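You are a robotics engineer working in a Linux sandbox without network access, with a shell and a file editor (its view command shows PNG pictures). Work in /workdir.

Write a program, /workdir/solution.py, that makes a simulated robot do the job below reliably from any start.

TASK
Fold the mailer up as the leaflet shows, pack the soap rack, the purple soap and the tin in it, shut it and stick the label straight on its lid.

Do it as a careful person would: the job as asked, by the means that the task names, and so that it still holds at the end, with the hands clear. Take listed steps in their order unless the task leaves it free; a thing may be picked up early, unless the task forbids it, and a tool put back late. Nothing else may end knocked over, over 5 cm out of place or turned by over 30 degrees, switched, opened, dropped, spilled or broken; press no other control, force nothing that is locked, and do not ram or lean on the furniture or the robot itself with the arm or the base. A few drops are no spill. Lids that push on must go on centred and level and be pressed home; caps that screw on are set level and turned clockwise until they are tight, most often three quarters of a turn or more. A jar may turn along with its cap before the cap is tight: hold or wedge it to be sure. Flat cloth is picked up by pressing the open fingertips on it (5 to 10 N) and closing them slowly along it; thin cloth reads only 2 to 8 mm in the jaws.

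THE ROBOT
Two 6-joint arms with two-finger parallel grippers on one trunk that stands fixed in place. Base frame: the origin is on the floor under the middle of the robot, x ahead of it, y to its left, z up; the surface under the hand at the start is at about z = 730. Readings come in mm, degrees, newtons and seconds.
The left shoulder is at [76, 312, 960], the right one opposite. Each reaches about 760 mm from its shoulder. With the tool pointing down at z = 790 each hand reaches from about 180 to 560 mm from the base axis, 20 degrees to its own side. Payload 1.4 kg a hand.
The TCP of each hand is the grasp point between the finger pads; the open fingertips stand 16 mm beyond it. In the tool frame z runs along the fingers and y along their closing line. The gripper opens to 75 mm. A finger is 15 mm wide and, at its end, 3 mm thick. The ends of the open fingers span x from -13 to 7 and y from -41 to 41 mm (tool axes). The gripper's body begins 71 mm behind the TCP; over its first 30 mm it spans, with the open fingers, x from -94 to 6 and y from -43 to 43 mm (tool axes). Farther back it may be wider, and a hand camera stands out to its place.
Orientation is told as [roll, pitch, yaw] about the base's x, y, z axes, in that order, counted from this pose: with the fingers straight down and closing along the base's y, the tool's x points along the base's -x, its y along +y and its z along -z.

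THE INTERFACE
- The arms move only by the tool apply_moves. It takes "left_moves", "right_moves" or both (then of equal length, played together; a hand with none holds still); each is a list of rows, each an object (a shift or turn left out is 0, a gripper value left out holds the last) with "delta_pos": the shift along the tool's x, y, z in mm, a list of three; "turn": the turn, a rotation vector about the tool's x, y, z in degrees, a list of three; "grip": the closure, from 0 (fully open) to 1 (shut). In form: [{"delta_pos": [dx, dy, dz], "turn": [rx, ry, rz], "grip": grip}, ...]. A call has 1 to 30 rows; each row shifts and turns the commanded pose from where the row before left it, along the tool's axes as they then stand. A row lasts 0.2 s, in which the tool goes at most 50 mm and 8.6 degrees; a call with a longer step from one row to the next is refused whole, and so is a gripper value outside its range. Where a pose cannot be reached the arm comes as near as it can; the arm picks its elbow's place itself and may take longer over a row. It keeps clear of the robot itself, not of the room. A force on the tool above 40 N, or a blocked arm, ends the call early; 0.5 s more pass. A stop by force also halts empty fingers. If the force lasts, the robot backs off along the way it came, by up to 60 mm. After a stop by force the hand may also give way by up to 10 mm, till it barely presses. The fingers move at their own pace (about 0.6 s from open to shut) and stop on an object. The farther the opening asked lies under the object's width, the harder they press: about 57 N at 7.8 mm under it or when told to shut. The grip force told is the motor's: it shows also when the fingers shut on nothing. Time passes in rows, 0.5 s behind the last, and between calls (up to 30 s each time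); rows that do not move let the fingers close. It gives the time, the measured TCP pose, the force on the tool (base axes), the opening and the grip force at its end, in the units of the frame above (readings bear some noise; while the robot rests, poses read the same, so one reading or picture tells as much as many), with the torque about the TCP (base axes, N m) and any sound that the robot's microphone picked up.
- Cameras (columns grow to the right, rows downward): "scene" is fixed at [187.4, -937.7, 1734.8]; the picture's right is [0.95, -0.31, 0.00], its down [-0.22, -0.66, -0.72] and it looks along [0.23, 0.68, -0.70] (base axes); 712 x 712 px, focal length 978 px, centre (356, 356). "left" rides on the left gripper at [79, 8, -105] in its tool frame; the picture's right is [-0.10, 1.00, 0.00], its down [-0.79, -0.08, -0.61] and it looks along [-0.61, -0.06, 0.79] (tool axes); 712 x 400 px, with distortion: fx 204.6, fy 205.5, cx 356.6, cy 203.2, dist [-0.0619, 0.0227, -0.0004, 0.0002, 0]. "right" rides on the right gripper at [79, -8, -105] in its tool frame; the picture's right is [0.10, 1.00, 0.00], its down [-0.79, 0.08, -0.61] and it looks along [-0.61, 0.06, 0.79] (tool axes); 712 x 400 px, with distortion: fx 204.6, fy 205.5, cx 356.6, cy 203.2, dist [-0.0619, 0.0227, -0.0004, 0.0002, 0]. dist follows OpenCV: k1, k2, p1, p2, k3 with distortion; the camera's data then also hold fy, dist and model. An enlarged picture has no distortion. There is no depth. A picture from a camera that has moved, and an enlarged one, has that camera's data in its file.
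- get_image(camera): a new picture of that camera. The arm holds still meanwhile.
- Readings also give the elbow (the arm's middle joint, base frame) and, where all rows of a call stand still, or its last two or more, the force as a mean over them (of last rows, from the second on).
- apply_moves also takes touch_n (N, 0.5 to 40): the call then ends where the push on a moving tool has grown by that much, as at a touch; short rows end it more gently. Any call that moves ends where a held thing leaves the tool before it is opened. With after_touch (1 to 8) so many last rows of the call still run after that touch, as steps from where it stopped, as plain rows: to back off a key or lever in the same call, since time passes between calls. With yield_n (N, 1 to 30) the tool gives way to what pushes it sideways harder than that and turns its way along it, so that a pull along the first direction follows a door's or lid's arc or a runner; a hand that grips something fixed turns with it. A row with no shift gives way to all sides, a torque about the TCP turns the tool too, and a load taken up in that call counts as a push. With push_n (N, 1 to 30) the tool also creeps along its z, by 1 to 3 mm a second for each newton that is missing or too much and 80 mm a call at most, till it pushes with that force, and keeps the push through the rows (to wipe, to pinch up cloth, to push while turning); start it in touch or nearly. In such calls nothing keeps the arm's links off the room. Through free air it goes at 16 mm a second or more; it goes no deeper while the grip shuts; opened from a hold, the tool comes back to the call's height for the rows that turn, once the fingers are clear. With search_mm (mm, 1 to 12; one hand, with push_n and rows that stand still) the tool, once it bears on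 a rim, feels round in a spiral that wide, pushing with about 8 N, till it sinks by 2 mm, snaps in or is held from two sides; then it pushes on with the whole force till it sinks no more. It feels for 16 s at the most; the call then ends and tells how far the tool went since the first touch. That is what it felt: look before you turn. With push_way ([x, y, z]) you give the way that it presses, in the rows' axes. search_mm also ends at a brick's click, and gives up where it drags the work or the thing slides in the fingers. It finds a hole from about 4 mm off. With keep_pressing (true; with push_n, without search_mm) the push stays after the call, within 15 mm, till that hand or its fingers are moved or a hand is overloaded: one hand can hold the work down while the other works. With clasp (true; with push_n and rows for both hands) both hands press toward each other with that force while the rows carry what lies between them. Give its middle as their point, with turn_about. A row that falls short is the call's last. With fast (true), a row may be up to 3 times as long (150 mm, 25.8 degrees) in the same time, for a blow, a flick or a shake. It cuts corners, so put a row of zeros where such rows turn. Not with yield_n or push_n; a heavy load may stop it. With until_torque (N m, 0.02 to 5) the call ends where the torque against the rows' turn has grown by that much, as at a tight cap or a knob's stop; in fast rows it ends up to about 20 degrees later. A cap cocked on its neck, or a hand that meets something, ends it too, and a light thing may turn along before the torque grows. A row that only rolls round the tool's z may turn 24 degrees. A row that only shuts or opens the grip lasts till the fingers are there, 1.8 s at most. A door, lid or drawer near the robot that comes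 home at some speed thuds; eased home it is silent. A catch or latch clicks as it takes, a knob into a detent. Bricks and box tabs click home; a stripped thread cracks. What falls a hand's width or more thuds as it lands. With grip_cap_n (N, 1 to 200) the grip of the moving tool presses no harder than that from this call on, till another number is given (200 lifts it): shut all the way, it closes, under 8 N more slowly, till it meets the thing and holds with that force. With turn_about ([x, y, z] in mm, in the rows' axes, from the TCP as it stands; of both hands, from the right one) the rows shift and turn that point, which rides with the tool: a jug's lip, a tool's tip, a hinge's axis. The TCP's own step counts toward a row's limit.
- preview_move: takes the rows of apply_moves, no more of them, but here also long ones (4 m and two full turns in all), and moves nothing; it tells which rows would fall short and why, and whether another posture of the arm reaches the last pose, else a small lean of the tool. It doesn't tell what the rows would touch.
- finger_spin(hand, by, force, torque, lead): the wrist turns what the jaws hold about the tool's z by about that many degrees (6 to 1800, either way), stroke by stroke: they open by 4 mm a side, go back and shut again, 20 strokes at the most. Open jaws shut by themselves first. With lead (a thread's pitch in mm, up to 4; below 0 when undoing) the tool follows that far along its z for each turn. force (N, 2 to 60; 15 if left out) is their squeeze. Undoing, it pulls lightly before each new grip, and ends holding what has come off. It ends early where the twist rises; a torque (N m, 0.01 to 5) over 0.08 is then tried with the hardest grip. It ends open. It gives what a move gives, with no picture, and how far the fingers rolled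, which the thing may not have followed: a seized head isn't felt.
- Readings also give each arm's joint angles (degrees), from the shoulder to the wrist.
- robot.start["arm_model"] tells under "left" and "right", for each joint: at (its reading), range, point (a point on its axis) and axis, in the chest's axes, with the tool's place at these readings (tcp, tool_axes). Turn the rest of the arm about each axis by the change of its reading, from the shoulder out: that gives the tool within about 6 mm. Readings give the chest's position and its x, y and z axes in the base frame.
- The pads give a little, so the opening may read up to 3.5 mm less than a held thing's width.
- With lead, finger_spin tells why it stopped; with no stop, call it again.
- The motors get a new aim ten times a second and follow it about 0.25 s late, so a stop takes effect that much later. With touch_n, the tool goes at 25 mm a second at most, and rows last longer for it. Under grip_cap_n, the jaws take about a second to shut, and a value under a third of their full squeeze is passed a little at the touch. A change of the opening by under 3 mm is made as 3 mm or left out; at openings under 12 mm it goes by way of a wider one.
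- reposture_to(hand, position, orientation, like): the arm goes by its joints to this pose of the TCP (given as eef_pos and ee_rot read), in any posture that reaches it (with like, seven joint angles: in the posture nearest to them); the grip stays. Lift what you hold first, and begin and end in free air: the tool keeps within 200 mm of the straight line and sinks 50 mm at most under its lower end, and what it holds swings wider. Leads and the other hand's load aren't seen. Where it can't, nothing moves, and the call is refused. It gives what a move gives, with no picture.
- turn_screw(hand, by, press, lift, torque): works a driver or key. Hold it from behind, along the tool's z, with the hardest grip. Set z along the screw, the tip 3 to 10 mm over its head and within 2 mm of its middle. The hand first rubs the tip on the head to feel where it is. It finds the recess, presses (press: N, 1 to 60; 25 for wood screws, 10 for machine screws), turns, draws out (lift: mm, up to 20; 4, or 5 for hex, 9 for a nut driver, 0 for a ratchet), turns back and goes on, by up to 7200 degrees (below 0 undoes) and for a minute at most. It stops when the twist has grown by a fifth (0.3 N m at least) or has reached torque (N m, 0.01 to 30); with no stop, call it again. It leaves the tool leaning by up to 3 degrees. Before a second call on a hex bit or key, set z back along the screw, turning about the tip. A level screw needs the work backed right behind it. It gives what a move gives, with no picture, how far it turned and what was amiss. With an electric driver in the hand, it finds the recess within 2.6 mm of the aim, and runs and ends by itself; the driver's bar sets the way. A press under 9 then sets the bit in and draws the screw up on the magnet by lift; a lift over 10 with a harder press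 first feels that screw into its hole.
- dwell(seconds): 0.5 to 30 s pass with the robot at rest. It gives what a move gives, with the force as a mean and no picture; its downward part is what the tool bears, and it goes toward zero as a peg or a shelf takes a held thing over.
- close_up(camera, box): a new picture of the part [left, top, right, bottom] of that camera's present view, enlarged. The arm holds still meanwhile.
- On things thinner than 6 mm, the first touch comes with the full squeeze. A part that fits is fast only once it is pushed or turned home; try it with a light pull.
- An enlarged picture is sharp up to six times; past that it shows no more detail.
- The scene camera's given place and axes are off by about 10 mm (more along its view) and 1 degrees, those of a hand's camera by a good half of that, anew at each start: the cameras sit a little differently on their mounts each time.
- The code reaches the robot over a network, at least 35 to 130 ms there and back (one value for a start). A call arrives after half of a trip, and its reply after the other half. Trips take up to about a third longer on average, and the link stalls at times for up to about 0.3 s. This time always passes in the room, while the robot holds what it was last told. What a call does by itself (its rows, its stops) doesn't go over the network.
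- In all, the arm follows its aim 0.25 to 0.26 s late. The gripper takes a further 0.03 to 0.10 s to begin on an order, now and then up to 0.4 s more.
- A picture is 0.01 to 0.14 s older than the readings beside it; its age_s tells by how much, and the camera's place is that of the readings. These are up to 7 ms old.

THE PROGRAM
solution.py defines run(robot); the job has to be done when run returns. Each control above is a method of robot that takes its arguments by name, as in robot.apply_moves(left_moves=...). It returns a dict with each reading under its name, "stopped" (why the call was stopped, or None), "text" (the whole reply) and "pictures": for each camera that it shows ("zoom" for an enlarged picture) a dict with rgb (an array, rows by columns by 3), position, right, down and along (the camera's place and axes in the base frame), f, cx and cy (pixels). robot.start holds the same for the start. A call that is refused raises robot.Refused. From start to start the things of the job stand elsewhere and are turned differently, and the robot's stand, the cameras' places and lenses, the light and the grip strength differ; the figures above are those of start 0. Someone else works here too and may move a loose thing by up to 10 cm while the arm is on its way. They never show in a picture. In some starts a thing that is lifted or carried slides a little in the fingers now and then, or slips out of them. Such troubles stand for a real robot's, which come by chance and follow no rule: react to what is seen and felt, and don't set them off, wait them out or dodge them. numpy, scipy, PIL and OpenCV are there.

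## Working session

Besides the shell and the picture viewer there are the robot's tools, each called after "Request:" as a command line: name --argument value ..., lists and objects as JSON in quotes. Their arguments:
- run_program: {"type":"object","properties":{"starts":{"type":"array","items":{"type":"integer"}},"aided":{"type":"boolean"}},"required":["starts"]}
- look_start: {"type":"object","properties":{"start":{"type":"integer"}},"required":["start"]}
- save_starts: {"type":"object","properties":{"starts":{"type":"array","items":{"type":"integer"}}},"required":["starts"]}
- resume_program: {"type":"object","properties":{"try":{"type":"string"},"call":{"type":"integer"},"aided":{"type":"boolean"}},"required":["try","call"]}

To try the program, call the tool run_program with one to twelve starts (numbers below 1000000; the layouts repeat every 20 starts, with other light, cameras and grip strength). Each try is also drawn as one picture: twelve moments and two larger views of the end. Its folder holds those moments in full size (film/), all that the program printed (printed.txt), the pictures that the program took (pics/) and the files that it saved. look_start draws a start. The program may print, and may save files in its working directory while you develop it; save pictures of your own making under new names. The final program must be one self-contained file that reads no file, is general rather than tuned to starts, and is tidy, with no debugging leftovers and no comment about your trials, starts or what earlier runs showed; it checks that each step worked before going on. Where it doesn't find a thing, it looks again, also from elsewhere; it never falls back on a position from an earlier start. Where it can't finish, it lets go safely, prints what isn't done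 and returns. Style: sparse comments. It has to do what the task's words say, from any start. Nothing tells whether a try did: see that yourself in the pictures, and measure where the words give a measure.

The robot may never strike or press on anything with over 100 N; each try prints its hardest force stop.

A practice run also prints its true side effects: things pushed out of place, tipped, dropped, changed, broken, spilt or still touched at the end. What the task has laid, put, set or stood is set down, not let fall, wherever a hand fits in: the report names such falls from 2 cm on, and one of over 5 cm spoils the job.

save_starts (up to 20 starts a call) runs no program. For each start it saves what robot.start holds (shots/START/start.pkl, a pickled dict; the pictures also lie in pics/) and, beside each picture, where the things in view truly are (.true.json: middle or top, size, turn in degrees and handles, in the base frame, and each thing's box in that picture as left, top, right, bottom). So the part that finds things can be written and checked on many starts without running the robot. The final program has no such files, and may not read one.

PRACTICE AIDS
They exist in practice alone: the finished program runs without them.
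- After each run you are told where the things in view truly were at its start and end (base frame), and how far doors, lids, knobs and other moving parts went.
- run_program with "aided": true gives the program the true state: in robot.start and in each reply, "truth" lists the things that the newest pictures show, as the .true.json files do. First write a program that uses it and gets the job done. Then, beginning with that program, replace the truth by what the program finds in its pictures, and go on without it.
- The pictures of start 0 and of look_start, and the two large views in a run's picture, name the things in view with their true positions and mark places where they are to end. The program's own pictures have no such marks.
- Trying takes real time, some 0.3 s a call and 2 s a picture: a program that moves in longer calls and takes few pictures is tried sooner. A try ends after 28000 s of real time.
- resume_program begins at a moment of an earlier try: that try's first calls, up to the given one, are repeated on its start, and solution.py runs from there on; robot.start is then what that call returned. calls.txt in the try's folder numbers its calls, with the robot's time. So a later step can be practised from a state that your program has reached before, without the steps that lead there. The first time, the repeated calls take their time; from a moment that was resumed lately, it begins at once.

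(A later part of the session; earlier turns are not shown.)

```bash
cd /workdir && cat src/a_core.py
```

```text
"""Folds a roll-end mailer, packs it, shuts it and labels it. Units: mm, degrees, newtons.

The mailer's frame has X toward the lid, Y to the left and its origin on the table under the middle of the base.
"""
from collections import Counter
from contextlib import suppress
from functools import partial
from typing import NamedTuple

import cv2
import numpy as np
from scipy.ndimage import map_coordinates
from scipy.optimize import least_squares
from scipy.spatial.transform import Rotation

TABLE = 730.0
TRIM = 12.0
SIDE = {'left': 1, 'right': -1}
OTHER = {'left': 'right', 'right': 'left'}
DOWN = np.diag([-1.0, 1.0, -1.0])
ZERO = np.zeros(3)


class Setback(Exception):
    """A step went wrong and may be tried again."""


class Unfinished(Exception):
    """The job cannot go on."""


def rot(*vector):
    return cv2.Rodrigues(np.radians(np.array(vector, float)))[0]


def rotvec(R):
    return Rotation.from_matrix(R).as_rotvec(degrees=True)


def yaw_of(R):
    return np.degrees(np.arctan2(R[1, 0] - R[0, 1], R[0, 0] + R[1, 1]))


def up(z):
    return np.array([0.0, 0.0, z])


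def tool(yaw=0, lean=0, toward=0):
    """Fingers down, turned by yaw, then leaned so that they point toward the given heading."""
    a = np.radians(toward)
    return rot(lean * np.sin(a), -lean * np.cos(a), 0) @ rot(0, 0, yaw) @ DOWN


class Aim(NamedTuple):
    """A TCP pose, with the jaws' opening and the force to exert there."""
    p: np.ndarray
    R: np.ndarray
    jaws: float = 0.0
    push: np.ndarray = ZERO

    @property
    def tip(self):
        return self.p + 16 * self.R[:, 2]

    def moved(self, shift):
        return self._replace(p=self.p + shift, push=ZERO)

    def back(self, distance):
        return self.moved(-distance * self.R[:, 2])

    def opened(self, jaws):
        return self._replace(jaws=jaws)

    def pushing(self, force):
        return self._replace(push=np.array(force, float))

    def turned(self, M, about):
        return Aim(about + M @ (self.p - about), M @ self.R, self.jaws)


def tip_at(point, R, jaws=0.0):
    return Aim(np.array(point, float) - 16 * R[:, 2], R, jaws)


# ---------------------------------------------------------------- arms

LIMITS = np.array([[-148, 173], [-88, 118], [2, 175], [-88, 88], [2, 178], [-118, 118]], float)
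UPPER, FORE, KINK, WRIST = 264.0, np.hypot(245, 60), np.degrees(np.arctan2(60, 245)), 74.1
HAND = np.array([44.0, 0.0, 166.2])
STIFFNESS = np.array([80, 80, 80, 10, 10, 10.0])  # N m per radian
FLEX = np.array([0, 0.06, 0.12, 0.6, 0.4, 0])     # degrees per N m that the motors don't read
DROOP = np.array([0, 0.013, 0.1, 0, 0.7, 0])      # degrees per N m that the motors fall short


def chain(hand, q):
    """TCP place and axes, and each joint's point and axis."""
    s = SIDE[hand]
    p, R, joints = np.array([60.0, 300 * s, 960]), np.eye(3), []
    links = [((0, 0, 0), (0, 0, -s), q[0]), ((20, 0, 0), (0, 1, 0), q[1]), ((0, 0, UPPER), (0, 1, 0), q[2]),
             ((-60, 0, 245), (0, 1, 0), q[3]), ((0, 0, WRIST), (-s, 0, 0), q[4] - 90), ((0, 0, 0), (0, 0, -s), q[5])]
    for shift, axis, angle in links:
        p = p + R @ shift
        joints.append((p, R @ axis))
        R = R @ rot(*np.multiply(axis, angle))
    return p + R @ HAND, R, joints


def forward(hand, q):
    return Aim(*chain(hand, q)[:2])


def inverse(hand, aim):
    """Joint angles for a pose, and how far they are from their limits."""
    s = SIDE[hand]
    w = aim.p - aim.R @ HAND - [60, 300 * s, 960]
    azimuth = np.degrees(np.arctan2(w[1], w[0]))
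    M = rot(0, 0, -azimuth) @ aim.R
    pitch = np.degrees(np.arctan2(M[0, 2], M[2, 2])) % 360
    sway = np.degrees(np.arcsin(np.clip(-M[1, 2], -1, 1)))
    spin = yaw_of((rot(0, pitch, 0) @ rot(sway, 0, 0)).T @ M)
    r = np.hypot(w[0], w[1]) - 20 - WRIST * np.sin(np.radians(pitch))
    z = w[2] - WRIST * np.cos(np.radians(pitch))
    bend = np.arccos(np.clip((r * r + z * z - UPPER ** 2 - FORE ** 2) / (2 * UPPER * FORE), -1, 1))
    shoulder = np.degrees(np.arctan2(r, z) - np.arctan2(FORE * np.sin(bend), UPPER + FORE * np.cos(bend)))
    elbow = np.degrees(bend) + KINK
    q = np.array([-s * azimuth, shoulder, elbow, pitch - shoulder - elbow, 90 - s * sway, -s * spin])
    return q, min((q - LIMITS[:, 0]).min(), (LIMITS[:, 1] - q).min(), UPPER + FORE - np.hypot(r, z))


def torques(hand, q, push=ZERO):
    """Joint torques from the arm's weight, and those that a push with the fingertips takes."""
    p, R, joints = chain(hand, q)
    o, axes = (np.array(x) for x in zip(*joints))
    masses = [(1.24, (o[1] + o[2]) / 2), (0.85, (o[2] + o[3]) / 2), (0.46, 0.3 * o[3] + 0.7 * o[4]),
              (0.35, o[4] + 20 * R[:, 2]), (0.55, p + R @ [-40, 0, -95])]

    def moment(point, force):
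        return (np.cross(point - o, force) * axes).sum(1) / 1000

    weight = sum(moment(c, up(-9.81 * m)) * (np.arange(6) <= k + 1) for k, (m, c) in enumerate(masses))
    return weight, moment(p + 16 * R[:, 2], push)


class Arm:
    """Turns true poses into commands, allowing for joint offsets, sag, friction and softness."""

    def __init__(self, hand, reply):
        self.hand = hand
        self.errors = np.zeros(12)  # joint offsets, then shift and turn of the camera's mount
        self.update(reply)
        self.command, self.goal = self.read, self.pose.opened(self.width)
        self.relax()

    def update(self, reply):
        R = Rotation.from_euler('xyz', reply[self.hand + '_ee_rot'], degrees=True).as_matrix() @ DOWN
        self.read = Aim(np.array(reply[self.hand + '_eef_pos'], float), R)
        self.q = inverse(self.hand, self.read)[0]
        self.flexed = self.q + FLEX * torques(self.hand, self.q)[0]
        self.width = reply[self.hand + '_width']

    def relax(self):
        self.goal = self.pose.opened(self.goal.jaws)
        self.last_q, self.bias, self.drive = self.q, np.zeros(6), np.zeros(6)

    @property
    def pose(self):
        return forward(self.hand, self.flexed + self.errors[:6])

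    @property
    def miss(self):
        pose = self.pose
        return max(np.linalg.norm(pose.p - self.goal.p), np.linalg.norm(rotvec(pose.R @ self.goal.R.T)))

    @property
    def laden(self):
        return self.width > self.goal.jaws + 1.2

    def motors(self, aim):
        q = inverse(self.hand, aim)[0]
        return q - self.errors[:6] - FLEX * torques(self.hand, q)[0]

    def correct(self, gain):
        cap = np.array([4, 4, 3, 12, 12, 8.0])
        self.bias = np.clip(self.bias + gain * (self.motors(self.goal) - self.q), -cap, cap)

    def path(self, aims, step, turn, by_joints):
        def rows_between(a, b):
            return max(np.linalg.norm(b.p - a.p) / step, np.linalg.norm(rotvec(a.R.T @ b.R)) / turn)

        out = []
        for a, b in zip([self.goal, *aims], aims):
            if by_joints:
                q0, q1 = inverse(self.hand, a)[0], inverse(self.hand, b)[0]
                poses = [forward(self.hand, q) for q in np.linspace(q0, q1, 21)]
                n = 1 + int(20 * max(map(rows_between, poses, poses[1:])))
                out += [forward(self.hand, q0 + (q1 - q0) * t).opened(b.jaws if t > 0.6 else a.jaws)
                        for t in np.arange(1, n + 1) / n]
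            else:
                n = max(1, int(np.ceil(max(rows_between(a, b), np.linalg.norm(b.push - a.push) / 4) - 1e-6)))
                v = rotvec(a.R.T @ b.R)
                out += [Aim(a.p + (b.p - a.p) * t, a.R @ rot(*v * t), b.jaws, a.push + (b.push - a.push) * t)
                        for t in np.arange(1, n + 1) / n]
        if min(inverse(self.hand, aim)[1] for aim in out) < -12:
            raise Setback(f'out of the {self.hand} arm\'s reach')
        return out

    def row(self, aim):
        q = self.motors(aim)
        weight, load = torques(self.hand, q, aim.push)
        q = q + np.degrees(load / STIFFNESS) + self.bias
        self.drive = np.clip(self.drive + (q - self.last_q) / 0.06, -1, 1)
        self.last_q, self.goal = q, aim
        friction = np.array([0.25, 0.155 * abs(weight[1]), 0.95, 0.95, 0.75, 0.77])
        q = np.clip(q + self.drive * friction - DROOP * weight, LIMITS[:, 0] + 0.3, LIMITS[:, 1] - 0.3)
        q[2] = max(q[2], KINK + 5)
        old, new = self.command, forward(self.hand, q)
        shift, turn = old.R.T @ (new.p - old.p), rotvec(old.R.T @ new.R)
        scale = 1 / max(1, np.linalg.norm(shift) / 49, np.linalg.norm(turn) / 8.5)
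        shift, turn = shift * scale, turn * scale
        self.command = Aim(old.p + old.R @ shift, old.R @ rot(*turn))
        return {'delta_pos': shift.tolist(), 'turn': turn.tolist(), 'grip': float(np.clip(1 - aim.jaws / 75, 0, 1))}


class Rig:
    """Both arms, moved together."""

    def __init__(self, robot):
        self.robot = robot
        self.arms = {hand: Arm(hand, robot.start) for hand in SIDE}
        self.clicks = 0

    def note(self, reply):
        for arm in self.arms.values():
            arm.update(reply)
        self.clicks += 'click' in reply['text']
        return reply

    def wait(self, seconds):
        self.note(self.robot.dwell(seconds=seconds))

    def anchor(self, arm, pose):
        """Rows are relative; this sets the commanded pose outright."""
        angles = Rotation.from_matrix(pose.R @ DOWN).as_euler('xyz', degrees=True)
        self.note(self.robot.reposture_to(hand=arm.hand, position=pose.p.tolist(), orientation=angles.tolist(),
                                          like=np.insert(arm.q, 2, 0).tolist()))
        arm.command = pose

    def play(self, part, options):
        """One call. Tells why it ended early, if it did."""
        rows = {hand + '_moves': [self.arms[hand].row(aim) for aim in aims] for hand, aims in part.items()}
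        reply = self.note(self.robot.apply_moves(**rows, **options))
        if reply['stopped']:
            for arm in self.arms.values():
                arm.command = arm.read
        elif 'out of reach' in reply['text']:
            for hand in part:
                self.anchor(self.arms[hand], self.arms[hand].read)
            return 'the pose is out of reach'
        return reply['stopped']

    def move(self, hand, *aims, **how):
        self.go({hand: aims}, **how)

    def go(self, ways, step=25, turn=6, hold=1, gain=None, settle=0, chunk=30, by_joints=False, **options):
        """Play the aims. With a gain, what each call of `chunk` rows misses is made up in the next."""
        paths = {hand: self.arms[hand].path(aims, step, turn, by_joints) for hand, aims in ways.items()}
        arms = [self.arms[hand] for hand in ways]
        if gain is None:
            for arm in arms:
                arm.bias = np.zeros(6)
        n = max(map(len, paths.values())) + hold
        paths = {hand: path + path[-1:] * (n - len(path)) for hand, path in paths.items()}
        i = stops = 0
        while i < n + settle:
            part = {hand: path[i:i + chunk] or path[-1:] for hand, path in paths.items()}
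            why = self.play(part, options)
            if why:
                stops += 1
                if stops > 3 or not ('held' in why or 'reach' in why):
                    for arm in self.arms.values():
                        arm.relax()
                    raise Setback(why)
                if i < n:
                    i += int(np.argmin(sum(np.linalg.norm([aim.p for aim in aims] - self.arms[hand].pose.p, axis=1)
                                           for hand, aims in part.items())))
                for hand, arm in self.arms.items():
                    paths.setdefault(hand, [arm.goal] * n)
                continue
            i = min(i + chunk, n) if i < n else i + 1
            if gain is None:
                continue
            if i >= n and all(arm.miss < 1.5 for arm in arms):
                break
            for arm in arms:
                arm.correct(gain)

    def swing(self, aims, hold=1):
        """Through free air, by the joints."""
        self.go({hand: [aim] for hand, aim in aims.items()}, by_joints=True, step=35, turn=8, hold=hold)
        for hand in aims:
            arm = self.arms[hand]
            if arm.miss > 8 or np.abs(arm.q - arm.motors(arm.goal)).max() > 2.5:
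                self.anchor(arm, arm.command)


EXACT = dict(gain=0.8, settle=2)


# ---------------------------------------------------------------- the mailer

class Panel(NamedTuple):
    parent: str
    hinge: tuple
    axis: tuple
    shape: list
    thick: float = 2.8


def mailer_panels():
    def mirrored(half):
        return half + [(x, -y) for x, y in half[::-1]]

    panels = {
        'base': Panel('', (), (), mirrored([(-45.5, 83.2), (45.5, 83.2)])),
        'front': Panel('base', (-45.5, 0), (0, 1), mirrored([(-114.3, 80), (-45.5, 80)])),
        'back': Panel('base', (45.5, 0), (0, -1), mirrored([(45.5, 80), (114.5, 80)])),
        'lid': Panel('back', (114.5, 0), (0, -1), mirrored([(114.5, 72), (202.5, 72)])),
        'flap': Panel('lid', (202.5, 0), (0, -1),
                      mirrored([(202.5, 67.3), (244, 67.3), (252, 65.6), (259, 61), (264, 54), (265.7, 45.3)]))}
    ear = [(49.3, 80), (49.3, 116.5), (53.5, 120.8), (97, 120.8), (112, 95), (112.6, 80)]
    inner = [(-42.8, 159), (-40, 225), (-10, 225), (-8, 228.5), (8, 228.5), (10, 225), (40, 225), (42.8, 159)]
    wing = [(117.7, 72), (119, 84), (122.3, 93), (127, 102), (138.6, 116.5), (154.5, 131.3), (175, 131.3), (195.5, 72)]
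    for side, s in SIDE.items():
        for name, parent, shape in (
                ('front ear', 'front', [(-x, y) for x, y in ear]), ('back ear', 'back', ear), ('wing', 'lid', wing),
                ('outer', 'base', [(-47, 83.2), (-47, 152.3), (47, 152.3), (47, 83.2)]),
                ('top', side + ' outer', [(-42.8, 152.3), (-42.8, 159), (42.8, 159), (42.8, 152.3)]),
                ('inner', side + ' top', inner)):
            panels[f'{side} {name}'] = Panel(parent, (0, s * shape[0][1]), (s, 0), [(x, s * y) for x, y in shape])
    return panels


MAILER = mailer_panels()
POSE = ('x', 'y', 'z', 'roll', 'pitch', 'yaw')


def placing(state):
    x, y, z, roll, pitch, yaw = (state.get(key, 0) for key in POSE)
    return rot(0, 0, yaw) @ rot(0, pitch, 0) @ rot(roll, 0, 0), np.array([x, y, z], float)


def frames(state, panels=MAILER):
    """Axes and origin of each panel's mid-plane; the state holds the pose and the angle of each crease."""
    R, p = placing(state)
    out = {}
    for name, panel in panels.items():
        if panel.parent:
            Rp, pp = out[panel.parent]
            M, hinge = rot(*np.multiply([*panel.axis, 0], state.get(name, 0))), np.array([*panel.hinge, 0.0])
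            out[name] = Rp @ M, pp + Rp @ (hinge - M @ hinge)
        else:
            out[name] = R, p + R[:, 2] * panel.thick / 2
    return out


def on(frame, x, y, z=0):
    return frame[1] + frame[0] @ [x, y, z]


def inside(points, shape):
    a = np.array(shape, float)
    b = np.roll(a, -1, 0)
    x, y = points[:, :1], points[:, 1:2]
    rise = np.where(a[:, 1] == b[:, 1], 1e-9, b[:, 1] - a[:, 1])
    crossed = ((a[:, 1] > y) != (b[:, 1] > y)) & (x < a[:, 0] + (y - a[:, 1]) * (b[:, 0] - a[:, 0]) / rise)
    return crossed.sum(1) % 2 == 1


def finger_cloud():
    """Points on the shut fingers, in tool axes, from the fingertip."""
    z, edge, half = np.array([(-66, -95, 27), (-51, -95, 25), (-44, -70, 21.5), (-31, -50, 15.5), (-22, -41, 12),
                              (-12, -31, 8), (5, -14.5, 4.5), (15.5, -4, 2.2)]).T
    return np.array([(x, s * np.interp(h, z, half), h - 16) for h in np.arange(15.5, -66, -1.5) for s in (-1, 1)
                     for x in np.linspace(np.interp(h, z, edge), 7.5, 6)])


FINGERS = finger_cloud()


def pinch(F, name, x, y, heading, flip):
    """Holds a panel by its faces at (x, y), the fingers pointing along `heading` in the flat blank."""
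    along, normal = rot(0, 0, heading)[:, 0], up(flip)
    return Aim(on(F[name], x, y), F[name][0] @ np.c_[np.cross(normal, along), normal, along])


def behind(F, name, x, y, R, whole):
    """The shut fingers, their tip over (x, y), just touching a panel's outer face: with their ends, or whole."""
    Q = FINGERS @ R.T @ F[name][0] + [x, y, 0]
    touching = inside(Q, MAILER[name].shape) if whole else FINGERS[:, 2] > -8
    return tip_at(on(F[name], x, y, -1.4 - Q[touching, 2].max(initial=0)), R)


def bent_by(F, name, points):
    """By how much the points turn an ear or wing on from where it stands; None if they miss it."""
    panel = MAILER[name]
    s, y0 = panel.axis[0], panel.hinge[1]
    Q = (points - F[name][1]) @ F[name][0]
    out = s * (Q[:, 1] - y0)
    r = np.hypot(out, Q[:, 2])
    angle = np.degrees(np.arctan2(Q[:, 2], out) + 1.4 / r)
    hit = inside(np.c_[Q[:, 0], y0 + s * r], panel.shape) & (np.abs(angle) < 70) & (r > 8)
    return angle[hit].max() if hit.any() else None
```

```bash
cd /workdir && cat src/b_vision.py && cat src/z_hook.py && cat dev/aimfit.py dev/earfit.py
```

```text
# ---------------------------------------------------------------- seeing

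class Thing:
    """A shape made of panels. Its tint weighs log red, green and blue so that it stands out from the ground by 1."""

    def __init__(self, panels, tint, spacing):
        self.panels, self.tint, self.spacing = panels, np.array(tint, float), spacing
        rows = []
        for index, panel in enumerate(panels.values()):
            a = np.array(panel.shape, float)
            b = np.roll(a, -1, 0)
            sense = np.sign((a[:, 0] * b[:, 1] - a[:, 1] * b[:, 0]).sum())
            for p, d in zip(a, b - a):
                n = round(np.linalg.norm(d) / spacing)
                rows += [(index, *(p + d * (k + 0.5) / n), panel.thick / 2, *sense * d / np.linalg.norm(d), 0)
                         for k in range(n)]
        rows = np.array(rows)
        self.index, self.rim, self.along = rows[:, 0].astype(int), rows[:, 1:4], rows[:, 4:]


def block(length, width, thick, tint):
    shape = [(x * length / 2, y * width / 2) for x, y in ((1, 1), (-1, 1), (-1, -1), (1, -1))]
    return Thing({'base': Panel('', (), (), shape, thick)}, tint, 3)


def disc(diameter, thick, tint):
    shape = [rot(0, 0, a)[:2, 0] * diameter / 2 for a in range(0, 360, 9)]
    return Thing({'base': Panel('', (), (), shape, thick)}, tint, 3)


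CARD = Thing(MAILER, (2.5, 0, -2.5), 5)


class View:
    """A picture from a hand's camera."""

    def __init__(self, arm, picture):
        u, _, v = np.linalg.svd(np.array([picture[key] for key in ('right', 'down', 'along')]).T)
        self.hand, self.joints = arm.hand, arm.flexed
        self.mount = (picture['position'] - arm.read.p) @ arm.read.R, arm.read.R.T @ u @ v
        self.p, self.R = self.pose(arm.errors)
        self.focal = np.array([picture['f'], picture.get('fy', picture['f'])])
        self.centre = np.array([picture['cx'], picture['cy']]) - 0.5
        self.dist = picture.get('dist', np.zeros(5))
        self.log = np.log(cv2.GaussianBlur(picture['rgb'].astype('f4'), (0, 0), 0.8) + 8)

    def pose(self, errors):
        tcp = forward(self.hand, self.joints + errors[:6])
        return tcp.p + tcp.R @ (self.mount[0] + errors[6:9]), tcp.R @ rot(*errors[9:]) @ self.mount[1]

    def pixels(self, points):
        d = (points - self.p) @ self.R
        xy = d[..., :2] / np.maximum(d[..., 2:], 1)
        k1, k2, p1, p2, k3 = self.dist
        r = (xy ** 2).sum(-1, keepdims=True)
        xy = xy * (1 + r * (k1 + r * (k2 + r * k3)) + 2 * (xy @ [p2, p1])[..., None]) + r * [p2, p1]
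        return self.centre + self.focal * xy

    def sample(self, points, tint):
        uv = self.pixels(points)
        return map_coordinates(self.log @ np.float32(tint), [uv[..., 1], uv[..., 0]], order=1, cval=np.nan)


def stacked(thing, state, index):
    R, p = zip(*frames(state, thing.panels).values())
    return np.array(R)[index], np.array(p)[index]


def turned(R, vectors):
    return np.einsum('nij,nj->ni', R, vectors)


def unit(vectors):
    return vectors / np.linalg.norm(vectors, axis=-1, keepdims=True)


class Outline:
    """The points of a thing's contour that a view should show."""

    def __init__(self, view, thing, state):
        self.view, self.thing = view, thing
        R, p = stacked(thing, state, thing.index)
        along = turned(R, thing.along)
        ray = p + turned(R, thing.rim * [1, 1, 0]) - view.p
        across = np.cross(along, unit(ray))
        length = np.linalg.norm(across, axis=1)
        out = unit(across) * np.sign((across * np.cross(along, R[:, :, 2])).sum(1))[:, None]
        local = thing.rim.copy()
        local[:, 2] *= np.sign((out * R[:, :, 2]).sum(1))
        points = p + turned(R, local)
        ray = points + 3 * out - view.p
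        first = np.full(len(ray), np.inf)
        for (Rk, pk), panel in zip(frames(state, thing.panels).values(), thing.panels.values()):
            o, d = (view.p - pk) @ Rk, ray @ Rk
            t = -o[2] / d[:, 2]
            hit = inside(o[:2] + t[:, None] * d[:, :2], panel.shape) & (t > 0)
            first[hit] = np.minimum(first, t)[hit]
        uv = view.pixels(points)
        keep = ((first - 1) * np.linalg.norm(ray, axis=1) > 9) & (length > 0.2)
        keep &= ((uv > 4) & (uv < np.array(view.log.shape[1::-1]) - 5)).all(1)
        self.index, self.local, self.points = thing.index[keep], local[keep], points[keep]
        self.along, self.out, self.length, self.free = along[keep], out[keep], length[keep], np.isinf(first)[keep]

    def edges(self, reach):
        """Offset and strength of the likeliest edge near each point: of colour, or of shade over the thing itself."""
        pixel = np.linalg.norm(self.points - self.view.p, axis=1) / self.view.focal[0]
        n = int(2 * reach / np.median(pixel)) + 6
        offsets = np.arange(-n, n + 1) / 2 * pixel[:, None]
        points = self.points[:, None] + offsets[..., None] * self.out[:, None]
        colour, shade = (self.view.sample(points, tint) for tint in (self.thing.tint, (1.2, 1.2, 1.2)))
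        colour, shade = colour[:, :-6] - colour[:, 6:], np.abs(shade[:, :-6] - shade[:, 6:])
        step = np.nan_to_num(np.where(self.free[:, None], colour, shade))
        peaks = np.minimum(step[:, 1:-1], 1) * (step[:, 1:-1] >= np.maximum(step[:, :-2], step[:, 2:]))
        best = np.argmax(peaks * (1 - 0.5 * np.abs(np.arange(4 - n, n - 3)) / n), axis=1)
        rows = np.arange(len(best))
        return offsets[rows, best + 4], peaks[rows, best]


def support(view, thing, state, reach=1.0):
    """How much of the expected contour the picture shows, and how much is expected (mm)."""
    outline = Outline(view, thing, state)
    if not len(outline.points):
        return 0.0, 1.0
    found = np.clip(outline.edges(reach)[1] * 2, 0, 1)
    return thing.spacing * found @ outline.length, thing.spacing * outline.length.sum()


def candidates(view, thing, state, span, turn, step, count):
    """The best distinct places on a grid round the given one."""
    outline = Outline(view, thing, state)
    centre = placing(state)[1]
    pairs = np.array([outline.points + s * step * outline.out - centre for s in (-1, 1)])[:, outline.free][:, ::2]
    if not pairs.size:
        return [state]
    grid = np.arange(-span, span + 1, step)
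    places = centre + [(x, y, 0) for x in grid for y in grid]
    angles = np.linspace(-turn, turn, 1 + int(2 * np.radians(turn) * np.abs(pairs[..., :2]).max() / step / 1.5))
    scores = np.zeros((len(angles), len(places)))
    for score, angle in zip(scores, angles):
        inner, outer = view.sample((pairs @ rot(0, 0, angle).T)[:, None] + places[:, None], thing.tint)
        score += np.clip(np.nan_to_num(inner - outer), -1, 1).sum(1)
    found = []
    for _ in range(count):
        i, j = np.unravel_index(scores.argmax(), scores.shape)
        found.append({**state, 'x': places[j, 0], 'y': places[j, 1], 'yaw': state['yaw'] + angles[i]})
        scores[:, np.linalg.norm(places - places[j], axis=1) < 30] = -np.inf
    return found


def search(view, thing, state, span, turn, step):
    return candidates(view, thing, state, span, turn, step, 1)[0]


def scan(view, thing, state, key, span):
    """The best angle of one crease."""
    def merit(change):
        found, expected = support(view, thing, {**state, key: state.get(key, 0) + change}, 2)
        return found - 0.4 * expected - 10 * (change / span) ** 2

    return {**state, key: state.get(key, 0) + max(np.arange(-span, span + 1, 3), key=merit)}


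def refine(view, thing, state, spread, reaches=(8, 5, 3, 2, 1.5)):
    """Fits the keys of `spread`, which tells how far each may be off, to the picture's edges."""
    keys, sigma = list(spread), np.array(list(spread.values()), float)
    x = x0 = np.array([state.get(key, 0) for key in keys], float)
    for reach in reaches:
        outline = Outline(view, thing, {**state, **dict(zip(keys, x))})
        if len(outline.points) < 8:
            break
        offset, strength = outline.edges(reach)
        normals = unit(np.cross(outline.along, outline.points + offset[:, None] * outline.out - view.p))
        weight = np.clip(2 * strength - 0.3, 0, 1) * np.sqrt(outline.length)

        def misses(values):
            R, p = stacked(thing, {**state, **dict(zip(keys, values))}, outline.index)
            return ((p + turned(R, outline.local) - view.p) * normals).sum(1)

        for _ in range(3):
            r = misses(x)
            w = weight / np.hypot(1, 3 * r / reach)
            J = np.array([misses(x + 0.01 * e) - r for e in np.eye(len(x))]).T * 100 * w[:, None]
            x = x - np.linalg.solve(J.T @ J + np.diag(9 / sigma ** 2), J.T @ (w * r) + 9 * (x - x0) / sigma ** 2)
    return {**state, **dict(zip(keys, x))}


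def quality(view, thing, state):
    found, expected = support(view, thing, state)
    return found / expected


def lid_ajar(view, state):
    """The lid's angle, if the flap's crease shows where a shut lid would be an even face."""
    angles = np.arange(46, 88)
    lids = [frames({**state, 'lid': angle})['lid'] for angle in angles]
    points = np.array([[on(lid, 203, y, -1.4) for y in np.r_[-60:-19:4, 20:61:4]] for lid in lids])
    shade = view.sample(points, (1 / 3,) * 3)
    steps = np.abs(np.median(np.nan_to_num(shade[2:] - shade[:-2]), axis=1))
    return angles[steps.argmax() + 1] if steps.max() > 0.15 else None


def calibrate(sightings, blank):
    """Each arm's errors and the blank's place, from views and the blank's pose as each one shows it."""
    seen = []
    for view, state in sightings:
        R, p = placing(state)
        seen.append((view, (view.p - p) @ R, R.T @ view.R))
    sigma = np.tile([1.6] * 6 + [4] * 3 + [0.4] * 3, 2)

    def unpack(x):
        return dict(zip(SIDE, x[:24].reshape(2, 12))), {**blank, **dict(zip(('x', 'y', 'yaw'), x[24:]))}

    def misses(x):
        errors, state = unpack(x)
        R, p = placing(state)
        out = [x[:24] / sigma]
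        for view, where, axes in seen:
            pc, Rc = view.pose(errors[view.hand])
            out += [(pc - p - R @ where) / 1.2, rotvec(Rc @ (R @ axes).T) / 0.25]
        return np.concatenate(out)

    fit = least_squares(misses, np.r_[np.zeros(24), blank['x'], blank['y'], blank['yaw']], loss='soft_l1', f_scale=2.5)
    return *unpack(fit.x), np.sqrt(np.mean(fit.fun[24:] ** 2))


def table_edge(view, beyond):
    """Place and heading of the table's near edge, from the line where its wooden trim meets the top."""
    y = np.arange(-300, 200, 5.0)

    def contrast(line):
        points = np.c_[line[0] - y * np.tan(np.radians(line[1])), y, np.full(len(y), TABLE)]
        inner, outer = (view.sample(points + [dx, 0, 0], CARD.tint) for dx in (-2, 2))
        return np.clip(np.nan_to_num(inner - outer), -2, 2).mean()

    x, heading = max(((x, a) for x in np.arange(beyond - 250, beyond) for a in np.arange(-6, 6.1, 0.5)), key=contrast)
    return x - TRIM, heading


# ================================================================ dev hook
import pickle, base64, copy, time, sys
np.set_printoptions(suppress=True, linewidth=200, precision=1)
TN = {'front wall': 'front', 'back wall': 'back', 'lid': 'lid', 'tuck flap': 'flap'}
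TN.update({f'{a} {b}': f'{a} {c}' for a in SIDE for b, c in (('front ear', 'front ear'), ('back ear', 'back ear'), ('outer wall', 'outer'), ('wall top', 'top'), ('inner wall', 'inner'), ('lid wing', 'wing'))})
ab = lambda n: {'lid': 'L', 'flap': 'TF', 'front': 'FW', 'back': 'BW'}.get(n) or ''.join(w[0] for w in n.split()).upper()
TRACE = ()
def upd(a, rep): a.update(rep); return a
def rel(x, t):
    if 'x' not in t: return x['centre']
    return '%s y%.0f t%.0f' % (((np.array(x['centre']) - [t['x'], t['y'], TABLE]) @ rot(0, 0, t['yaw'])).round(), (x['yaw'] - t['yaw'] + 45) % 90 - 45, x['tilt'])
class Spy:
    i = -1
    def __init__(s, r, n): s.Refused = r.Refused; s.r, s.start, s.n, s.T, s.clock, s.maxf = r, r.start, n, {}, r.start['clock'], 0; s.see(r.start)
    def see(s, rep):
        s.T.update({x['name']: {**x, 'n': s.n} for x in rep.get('truth', [])}); s.clock = rep.get('clock', s.clock)
    def __getattr__(s, k):
        def f(**a):
            a_keys = list(a); s.n += 1; rep = getattr(s.r, k)(**a); s.see(rep)
            if rep.get('stopped'): print('  [%d] STOP' % s.n, rep['stopped'][:70])
            for l in rep['text'].split('\n'):
                if 'heard' in l: print('  [%d]' % s.n, l[:60])
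                if 'out of reach' in l: print('  [%d]' % s.n, l[:25], l[-110:])
            if k == 'reposture_to': print('  [%d] anchor' % s.n, a['hand'])
            if k == 'apply_moves' and hasattr(s, 'J'):
                t = s.true(); f = sys._getframe(1)
                while f.f_code.co_name in ('play', 'go', 'move', 'swing', 'travel', 'rest'): f = f.f_back
                def armtxt(h):
                    A = upd(s.J.arms[h], rep); P = A.pose; B = placing(s.J.box)
                    return '%s@%s e%s w%.1f f%s' % (h[0], ((P.tip - B[1]) @ B[0]).round().astype(int), ((P.p - A.goal.p) @ B[0]).round().astype(int), rep[h + '_width'], np.round(rep[h + '_ft_force']).astype(int))
                line = ' '.join(['%d.%d %s:%d' % (s.i, s.n, f.f_code.co_name[:7], f.f_lineno), '%.0f,%.0f,%.0f t%.0f' % (t['x'], t['y'], t['yaw'], t['tilt']) if 'x' in t else '',
                    *['%s%.0f' % (ab(k), v) for k, v in sorted(t.items()) if k in MAILER and abs(v) > 4 and abs(v - 90) > 2 or k == "lid"], *[armtxt(h) for h in SIDE if h + '_moves' in a_keys],
                    *['%s%s' % (n[:3], rel(x, t)) for n, x in s.T.items() if x['n'] == s.n and (n == 'label' and s.i >= 28 or 23 <= s.i <= 25 and n == list(GOODS)[s.i - 23])],
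                    'CLICK' * ('click' in rep['text']), 'STOP' * bool(rep.get('stopped'))])
                open('trace.txt', 'a').write(' '.join(line.split()).replace('[ ', '[') + '\n')
                if s.i in TRACE: print('  ', ' '.join(line.split()))
            return rep
        return f
    def true(s):
        d = {TN[k[7:]]: x['now'] for k, x in s.T.items() if k[7:] in TN and 'now' in x and x['n'] == s.n}
        m = s.T.get('mailer')
        if m and m['n'] == s.n: d.update(x=m['centre'][0], y=m['centre'][1], yaw=(m['yaw'] + 90 + 90) % 180 - 90, tilt=m['tilt'])
        return d
LOG = []
def light(v):
    v = copy.copy(v); v.log = None; return v.__dict__
class Dev(Job):
    def view(s, hand, thing=None, state=None, *k):
        v = super().view(hand, thing, state, *k); v.n = s.robot.n; v.true = s.robot.true(); v.T = {k: x for k, x in s.robot.T.items() if 'mailer' not in k}
        if not LOG or LOG[-1]['n'] != v.n: LOG.append({'n': v.n, 'view': light(v), 'step': s.step, 'by': sys._getframe(1).f_code.co_name, 'box': dict(s.box), 'state': state})
        return v
    def measure(s, view, state, creases):
        out = super().measure(view, state, creases); LOG[-1].update(prior=dict(state), creases=creases, out=out); t = view.true; b = out[0]
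        print('  [%d] q%.2f' % (view.n, out[1]), *(['d%+.0f,%+.0f,%+.1f' % tuple(b[k] - t[k] for k in ('x', 'y', 'yaw'))] if 'x' in t else []),
              *['%s%.0f/%s' % (ab(k), b.get(k, 0), '%.0f' % t[k] if k in t else '?') for k in {**LOOSE, **creases} if k in creases or abs(b.get(k, 0) - t.get(k, b.get(k, 0))) > 3])
        return out
    def find(s, hand, thing, *a):
        st = super().find(hand, thing, *a); t = s.robot.T.get('label' if thing is LABEL else [k for k in GOODS if GOODS[k][0] is thing][0])
        print('  found', st and np.array([st[k] for k in ('x', 'y', 'z', 'yaw')]), t and (t['centre'], t['yaw'] + 90)); return st
    def bring_label(s):
        super().bring_label(); l = s.label; print('  in hand', rel({'centre': [l[k] for k in 'xyz'], 'yaw': l['yaw'], 'tilt': l['pitch']}, s.box), 'true', 'label' in s.robot.T and rel(s.robot.T['label'], s.robot.true())); return l
    def sweep(s, *a):
        r = super().sweep(*a); print('  swept', a[1], round(r), s.robot.true().get(a[1])); return r
def snapshot(J):
    d = {k: v for k, v in J.__dict__.items() if k not in ('robot', 'arms', 'cameras', 'plan')}
    plain = lambda v: ('Aim', tuple(v)) if isinstance(v, Aim) else v
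    return {'job': {k: plain(v) for k, v in d.items()}, 'arms': {h: {k: plain(v) for k, v in a.__dict__.items()} for h, a in J.arms.items()},
            'cams': {h: light(v) for h, v in (J.cameras or {}).items()}, 'n': J.robot.n}
def restore(J, d):
    full = lambda v: Aim(*v[1]) if isinstance(v, tuple) and len(v) == 2 and isinstance(v[0], str) and v[0] == 'Aim' else v
    J.__dict__.update({k: full(v) for k, v in d['job'].items()}); J.cameras = {}
    for h, a in d['arms'].items(): J.arms[h].__dict__.update({k: full(v) for k, v in a.items()})
    for h, v in d['cams'].items(): J.cameras[h] = View.__new__(View); J.cameras[h].__dict__.update(v)
    J.robot.n = d['n']
def run(robot):
    J = Dev(Spy(robot, 0)); first = 0; SNAP = {}
    global LAST
    if RESUME and robot.start['clock'] > 0:
        first, LAST, d = min(pickle.loads(base64.b64decode(RESUME)), key=lambda r: sum(np.linalg.norm(r[2]['arms'][h]['read'][1][0] - robot.start[h + '_eef_pos']) for h in SIDE)); restore(J, d)
    plan = J.plan()
    def wrap(i, name, f):
        def g():
            J.step = name; J.robot.i = i; J.robot.J = J; SNAP[i] = SNAP.get(i) or copy.deepcopy(snapshot(J))
            if i >= LAST: raise SystemExit('last')
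            try: f()
            except (Setback, Unfinished) as e: print('  !!', type(e).__name__, e); raise
            finally:
                t = J.robot.true()
                print('%d [%d] %.0fs %s:' % (i, J.robot.n, J.robot.clock, name[-22:]), '%.0f,%.0f,%.0f t%.0f' % (t['x'], t['y'], t['yaw'], t['tilt']) if 'x' in t else '', *['%s%.0f' % (ab(k), v) for k, v in t.items() if k in MAILER and abs(v) > 4 and abs(v - 90) > 3])
                pickle.dump((LOG, SNAP), open('log.pkl', 'wb'))
        return g
    J.plan = lambda: [(p[0], wrap(i, *p[:2]), *p[2:]) for i, p in enumerate(plan)]
    try:
        if RETRY: J.work(first)
        else:
            for p in J.plan()[first:]: p[1]()
    except (SystemExit, Setback, Unfinished) as e: print('END', e)
    pickle.dump((LOG, SNAP), open('log.pkl', 'wb'))
import pickle,glob,os,re,sys
exec(open('/workdir/final_082_solution.py').read())
np.set_printoptions(suppress=True,linewidth=200,precision=1)
def load(d):
    L,_=pickle.load(open(d+'/log.pkl','rb'))
    P=[p for p in sorted(glob.glob(d+'/pics/*.png'),key=lambda p:int(os.path.basename(p).split('_')[0])) if not os.path.basename(p).startswith('000')]
    assert len(P)==len(L),(d,len(P),len(L))
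    def view(i):
        v=View.__new__(View); v.__dict__.update(L[i]['view']); v.log=np.log(cv2.GaussianBlur(cv2.imread(P[i])[...,::-1].astype('f4'),(0,0),0.8)+8); return v
    return L,view
if __name__=='__main__':
  rows=[]
  for d in sorted(glob.glob('runs/08[05]_start*')):
    try: L,view=load(d)
    except AssertionError as e: print(e); continue
    T=open(d+'/trace.txt').read().split('\n')
    for k,(name,good) in enumerate(GOODS.items()):
        I=[i for i,e in enumerate(L) if e['step'] and e['step'].endswith(name)]
        F=[i for i in I if L[i]['by']=='find']
        if len(F)!=2: continue
        z=F[-1]; vz,vn=view(z),view(z+1)
        far=refine(vz,good.top,search(vz,good.top,L[z]['state'],18,12*good.turns,3),{'x':20,'y':20,'z':1,'yaw':20 if good.turns else .01})
        far['yaw']=(far['yaw']+150)%180-150; R,p=placing(far)
        s0=search(vn,good.top,far,30,6,3)
        A=refine(vn,good.top,s0,{'x':10,'y':10,'yaw':4},(5,3,2)); B=refine(vn,good.top,s0,{'x':15,'y':15,'z':6,'yaw':4})
        tr=[l for l in T if l.startswith('%d.'%(23+k)) and 'put_in' in l and name[:3]+'[' in l]
        def it(l): return np.array(re.search(name[:3]+r'\[(.*?)\]',l)[1].split(),float)
        def hd(l): return np.array(re.search(r'l@\[(.*?)\]',l)[1].split(),float)
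        w=lambda l: float(re.search(r' w([\d.]+)',l)[1])
        held=[l for l in tr if abs(w(l)-good.width+1)<4]
        low=[l for l in held if abs(hd(l)[1])<10 and hd(l)[2]<70]
        if not low: continue
        yaw=L[z]['box']['yaw']; moved=(rot(0,0,yaw)@(it(held[0])-it(tr[0])))@R
        r=[np.mean([it(l)[0]-hd(l)[0]+6 for l in low]),-moved[1],*((placing(A)[1]-p)@R)[:2],*((placing(B)[1]-p)@R),A['yaw']-far['yaw'],quality(vn,good.top,A),quality(vn,good.top,B)]
        rows.append([k]+r)
  R=np.array(rows); np.save('dev/aimfit.npy',R)
  for k in range(3):
    Q=R[R[:,0]==k][:,1:]; print(list(GOODS)[k],len(Q))
    for n,c in zip(('true along','true side','A along','A side','B along','B side','B z','A yaw'),Q.T): print('  %-10s'%n,c.round().astype(int))
    print('  q',Q[:,8].min().round(2),Q[:,9].min().round(2),' rms along far %.1f A %.1f B %.1f | side far %.1f A %.1f B %.1f'%tuple(np.sqrt((x**2).mean()) for x in (Q[:,0],Q[:,0]-Q[:,2],Q[:,0]-Q[:,4],Q[:,1],Q[:,1]-Q[:,3],Q[:,1]-Q[:,5])))
import re,glob,sys,numpy as np
sys.path.insert(0,'.'); import importlib.util
spec=importlib.util.spec_from_file_location('S','final_082_solution.py'); S=importlib.util.module_from_spec(spec); spec.loader.exec_module(S)
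rows=[];mx={}
for d in sorted(glob.glob(sys.argv[1])):
    try: L=[l for l in open(d+'/trace.txt') if l.startswith('6.') and 'sweep' in l]
    except: continue
    for l in L:
        m=re.search(r'l@\[(.*?)\] e\[(.*?)\]',l); p=np.array(m[1].split(),float); e=np.array(m[2].split(),float)
        a=re.search(r'LBE(-?\d+)',l); b=re.search(r'BW(-?\d+)',l); t=re.search(r' t(\d+)',l)
        mx[d]=max(mx.get(d,0),np.linalg.norm(e))
        if a and p[1]<125 and not (d.endswith('085_start102') and int(l.split()[0][2:])<150): rows.append((float(a[1]),*p,float(b[1]) if b else np.nan,float(t[1]) if t else np.nan))
R=np.array(rows)
def finger(angle,tab):
    F=S.frames({'back':np.interp(angle,*tab),'left back ear':angle})
    return S.behind(F,'left back ear',63.5,108,S.tool(72,32,np.interp(angle,(0,150),(-5,22))-90),False).tip
for lo,hi in ((5,12),(12,20),(20,32),(32,50),(50,70),(70,88),(93,110),(110,130),(130,160)):
    k=(R[:,0]>=lo)&(R[:,0]<hi)
    if k.any():
        a=R[k,0].mean(); bw=R[k,4]
        print('ear %3.0f n%2d tip %s sd %s BW %s(%d) tilt %.1f | model %s'%(a,k.sum(),R[k,1:4].mean(0).round(),R[k,1:4].std(0).round(),np.nanmean(bw).round() if np.isfinite(bw).any() else '~90',np.isfinite(bw).sum(),np.nanmean(R[k,5]),finger(a,((-20,30,90,150),(69,80,82,72))).round()))
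print(' '.join('%s:%.0f'%(k[5:].replace('_start','/'),v) for k,v in mx.items()))
```

```bash
cd /workdir && sed -i "s/and 'put_in' in l and/and ('put_in' in l or 'pack:' in l) and/" dev/aimfit.py && time python3 dev/aimfit.py; grep -n '^23\.' runs/080_start10/trace.txt | cut -c1-220 | head -30
```

```text
soap rack 14
  true along [0 1 1 1 5 2 1 2 0 0 6 0 2 0]
  true side  [ 3  4  6 -2  0  3  5  8  6  2  2  5  6  4]
  A along    [-3 -6  5 -6 -4 -2 -5 -5 -1 -6 -4 -4 -5 -5]
  A side     [ 5  4 -7  4  3  4  4  3  6  5  4  3  4  3]
  B along    [-3 -3  1 -2 -2 -2 -3 -1 -2 -2 -1 -2 -2 -1]
  B side     [ 5  4 -7  3  3  4  4  2  7  5  3  3  4  3]
  B z        [ 0 -2  4 -4 -1 -1 -2 -5  1 -3 -2 -1 -3 -4]
  A yaw      [2 3 4 4 2 2 3 4 2 4 3 0 4 4]
  q 0.43 0.93  rms along far 2.4 A 6.1 B 3.9 | side far 4.6 A 4.5 B 4.4
purple soap 14
  true along [ 0  0  1  2  0  0 -1  0  1  0  2  1  2  3]
  true side  [ 0 -2  1 -4  1  1  1 -3 -3  0 -3 -4 -5  0]
  A along    [-1 -1  0 -1  2  1  2  1  0  0  0  0 -1  0]
  A side     [0 2 2 0 0 0 0 2 1 1 1 1 1 0]
  B along    [1 1 1 1 2 0 4 3 2 2 2 1 1 1]
  B side     [-1  2  2 -1  0  0  0  1  0  1  1  0  1  0]
  B z        [-2 -1 -1 -2  1  1 -1 -2 -2 -2 -2 -2 -2 -2]
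  A yaw      [ 4  4  4  4 -3 -4 -4  3  4  4  4 -4  4  4]
  q 0.54 0.7  rms along far 1.4 A 2.1 B 1.9 | side far 2.5 A 3.2 B 3.0
tin 14
  true along [-2 -5 -5 -4 -6 -2 -5  0  0 -4 -5 -2 -2  1]
  true side  [-3 -3 -1  0 -1 -3  0 -1 -4  0 -2 -1 -2 -1]
  A along    [-7 -1  6 -2  9 -1 -1 -5  3  5 -1  0  0  0]
  A side     [ 0 -1 -3  0  0 -3 -1  0 -2 -3 -2 -1 -3 -2]
  B along    [-5 -1  6  0  9  0  1 -3  1  5  1  2  2  1]
  B side     [ 0 -1 -2  0 -1 -3 -1  0 -2 -2 -2 -2 -3 -2]
  B z        [-1 -1  0 -2  0 -1 -1 -2  1  0 -1 -1 -1 -1]
  A yaw      [-6  6 -6  6  6 -6  6  6  6 -6  6 -6  6 -6]
  q 0.42 0.45  rms along far 3.5 A 6.2 B 6.2 | side far 2.0 A 1.5 B 1.3
331:23.377 find:821 395,50,-13 t0 TF70 LI86 LT93 LW86 L-37 l@[-23 209 180] e[-4 0 0] w74.4 f[-8 1 -3] soa[104. 232. 20.] y7 t0
332:23.380 pack:1199 395,50,-13 t0 TF70 LI86 LT93 LW86 L-37 l@[94 224 83] e[-2 1 -2] w69.6 f[-10 -1 0] soa[104. 232. 20.] y7 t0
333:23.381 pack:1200 395,50,-13 t0 TF70 LI86 LT93 LW86 L-37 l@[93 224 33] e[-3 1 -4] w69.6 f[3 0 2] soa[104. 232. 20.] y7 t0
334:23.382 pack:1200 395,50,-13 t0 TF70 LI86 LT93 LW86 L-37 l@[95 224 37] e[-1 1 0] w69.6 f[-11 -1 0] soa[104. 232. 20.] y7 t0
335:23.384 pack:1202 395,50,-13 t0 TF70 LI86 LT93 LW86 L-37 l@[98 224 16] e[2 1 1] w69.6 f[0 -1 3] soa[104. 232. 20.] y7 t0
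336:23.385 pack:1203 395,50,-13 t0 TF70 LI86 LT93 LW86 L-37 l@[97 224 15] e[1 1 0] w49.7 f[7 -1 0] soa[101. 232. 20.] y6 t0
337:23.386 pack:1205 395,50,-13 t0 TF70 LI86 LT93 LW86 L-37 l@[96 225 75] e[0 2 0] w49.4 f[-1 0 -3] soa[101. 234. 80.] y6 t1
338:23.387 pack:1206 395,50,-13 t0 LI86 LT93 LW86 L-37 l@[-18 152 109] e[-3 2 -3] w49.4 f[6 0 -1] soa[-19. 157. 112.] y-1 t13
339:23.388 pack:1207 395,50,-13 t0 TF70 LI86 LT93 LW86 L-37 RI85 RT95 l@[2 -2 96] e[-4 -2 -2] w49.4 f[-6 5 0] soa[-0. 2. 98.] y-1 t14
340:23.390 pack:1214 395,50,-13 t0 LI86 LT93 LW86 L-37 RT95 l@[3 0 89] e[-3 0 -1] w49.4 f[0 -1 4] soa[1. 4. 92.] y-1 t14
341:23.391 pack:1214 395,50,-13 t0 LI86 LT93 LW86 L-37 RI85 RT95 l@[6 0 91] e[-1 0 0] w49.4 f[0 0 3] soa[4. 4. 93.] y-1 t15
342:23.392 pack:1215 395,50,-13 t0 LI86 LT93 L-37 RI85 RT95 l@[6 3 61] e[-1 3 -3] w49.4 f[-7 3 0] soa[3. 8. 63.] y0 t14
343:23.393 pack:1215 400,49,-13 t0 LI86 LT93 L-37 RI85 RT95 l@[13 -2 43] e[5 -2 3] w49.4 f[-4 4 1] soa[5. 3. 46.] y0 t8
344:23.394 pack:1215 400,49,-13 t0 LI86 LT93 RI85 l@[5 1 16] e[-2 1 -1] w49.4 f[-6 4 2] soa[-3. 7. 20.] y0 t1
345:23.395 pack:1215 400,49,-13 t0 LI86 LT93 RI85 l@[5 0 11] e[-2 0 -1] w49.4 f[-5 3 2] soa[-1. 6. 15.] y0 t1
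346:23.396 pack:1215 400,49,-13 t0 LI86 LT93 RI85 l@[7 0 12] e[0 0 0] w49.4 f[2 -3 -1] soa[-0. 5. 15.] y-1 t1
347:23.397 pack:1216 400,49,-13 t0 LI86 LT93 RI85 l@[9 -1 7] e[2 -1 2] w49.4 f[-6 3 4] soa[2. 5. 11.] y-1 t1
348:23.398 pack:1223 400,49,-13 t0 LI86 RI85 l@[13 -2 11] e[5 -2 5] w56.4 f[-2 -1 -3] soa[2. 5. 11.] y-1 t0
349:23.399 pack:1224 400,49,-13 t0 LI86 LT93 LW86 L-37 RT95 l@[-38 2 115] e[1 2 -3] w56.4 f[6 -4 -1] soa[1. 7. 11.] y-1 t0
350:23.400 look:789 400,49,-13 t0 TF70 LI86 LT93 LW86 L-37 l@[-29 90 227] e[1 0 2] w0.0 f[-6 3 -3] soa[1. 7. 11.] y-1 t0
real	0m3.342s
user	0m3.408s
sys	0m0.090s
```

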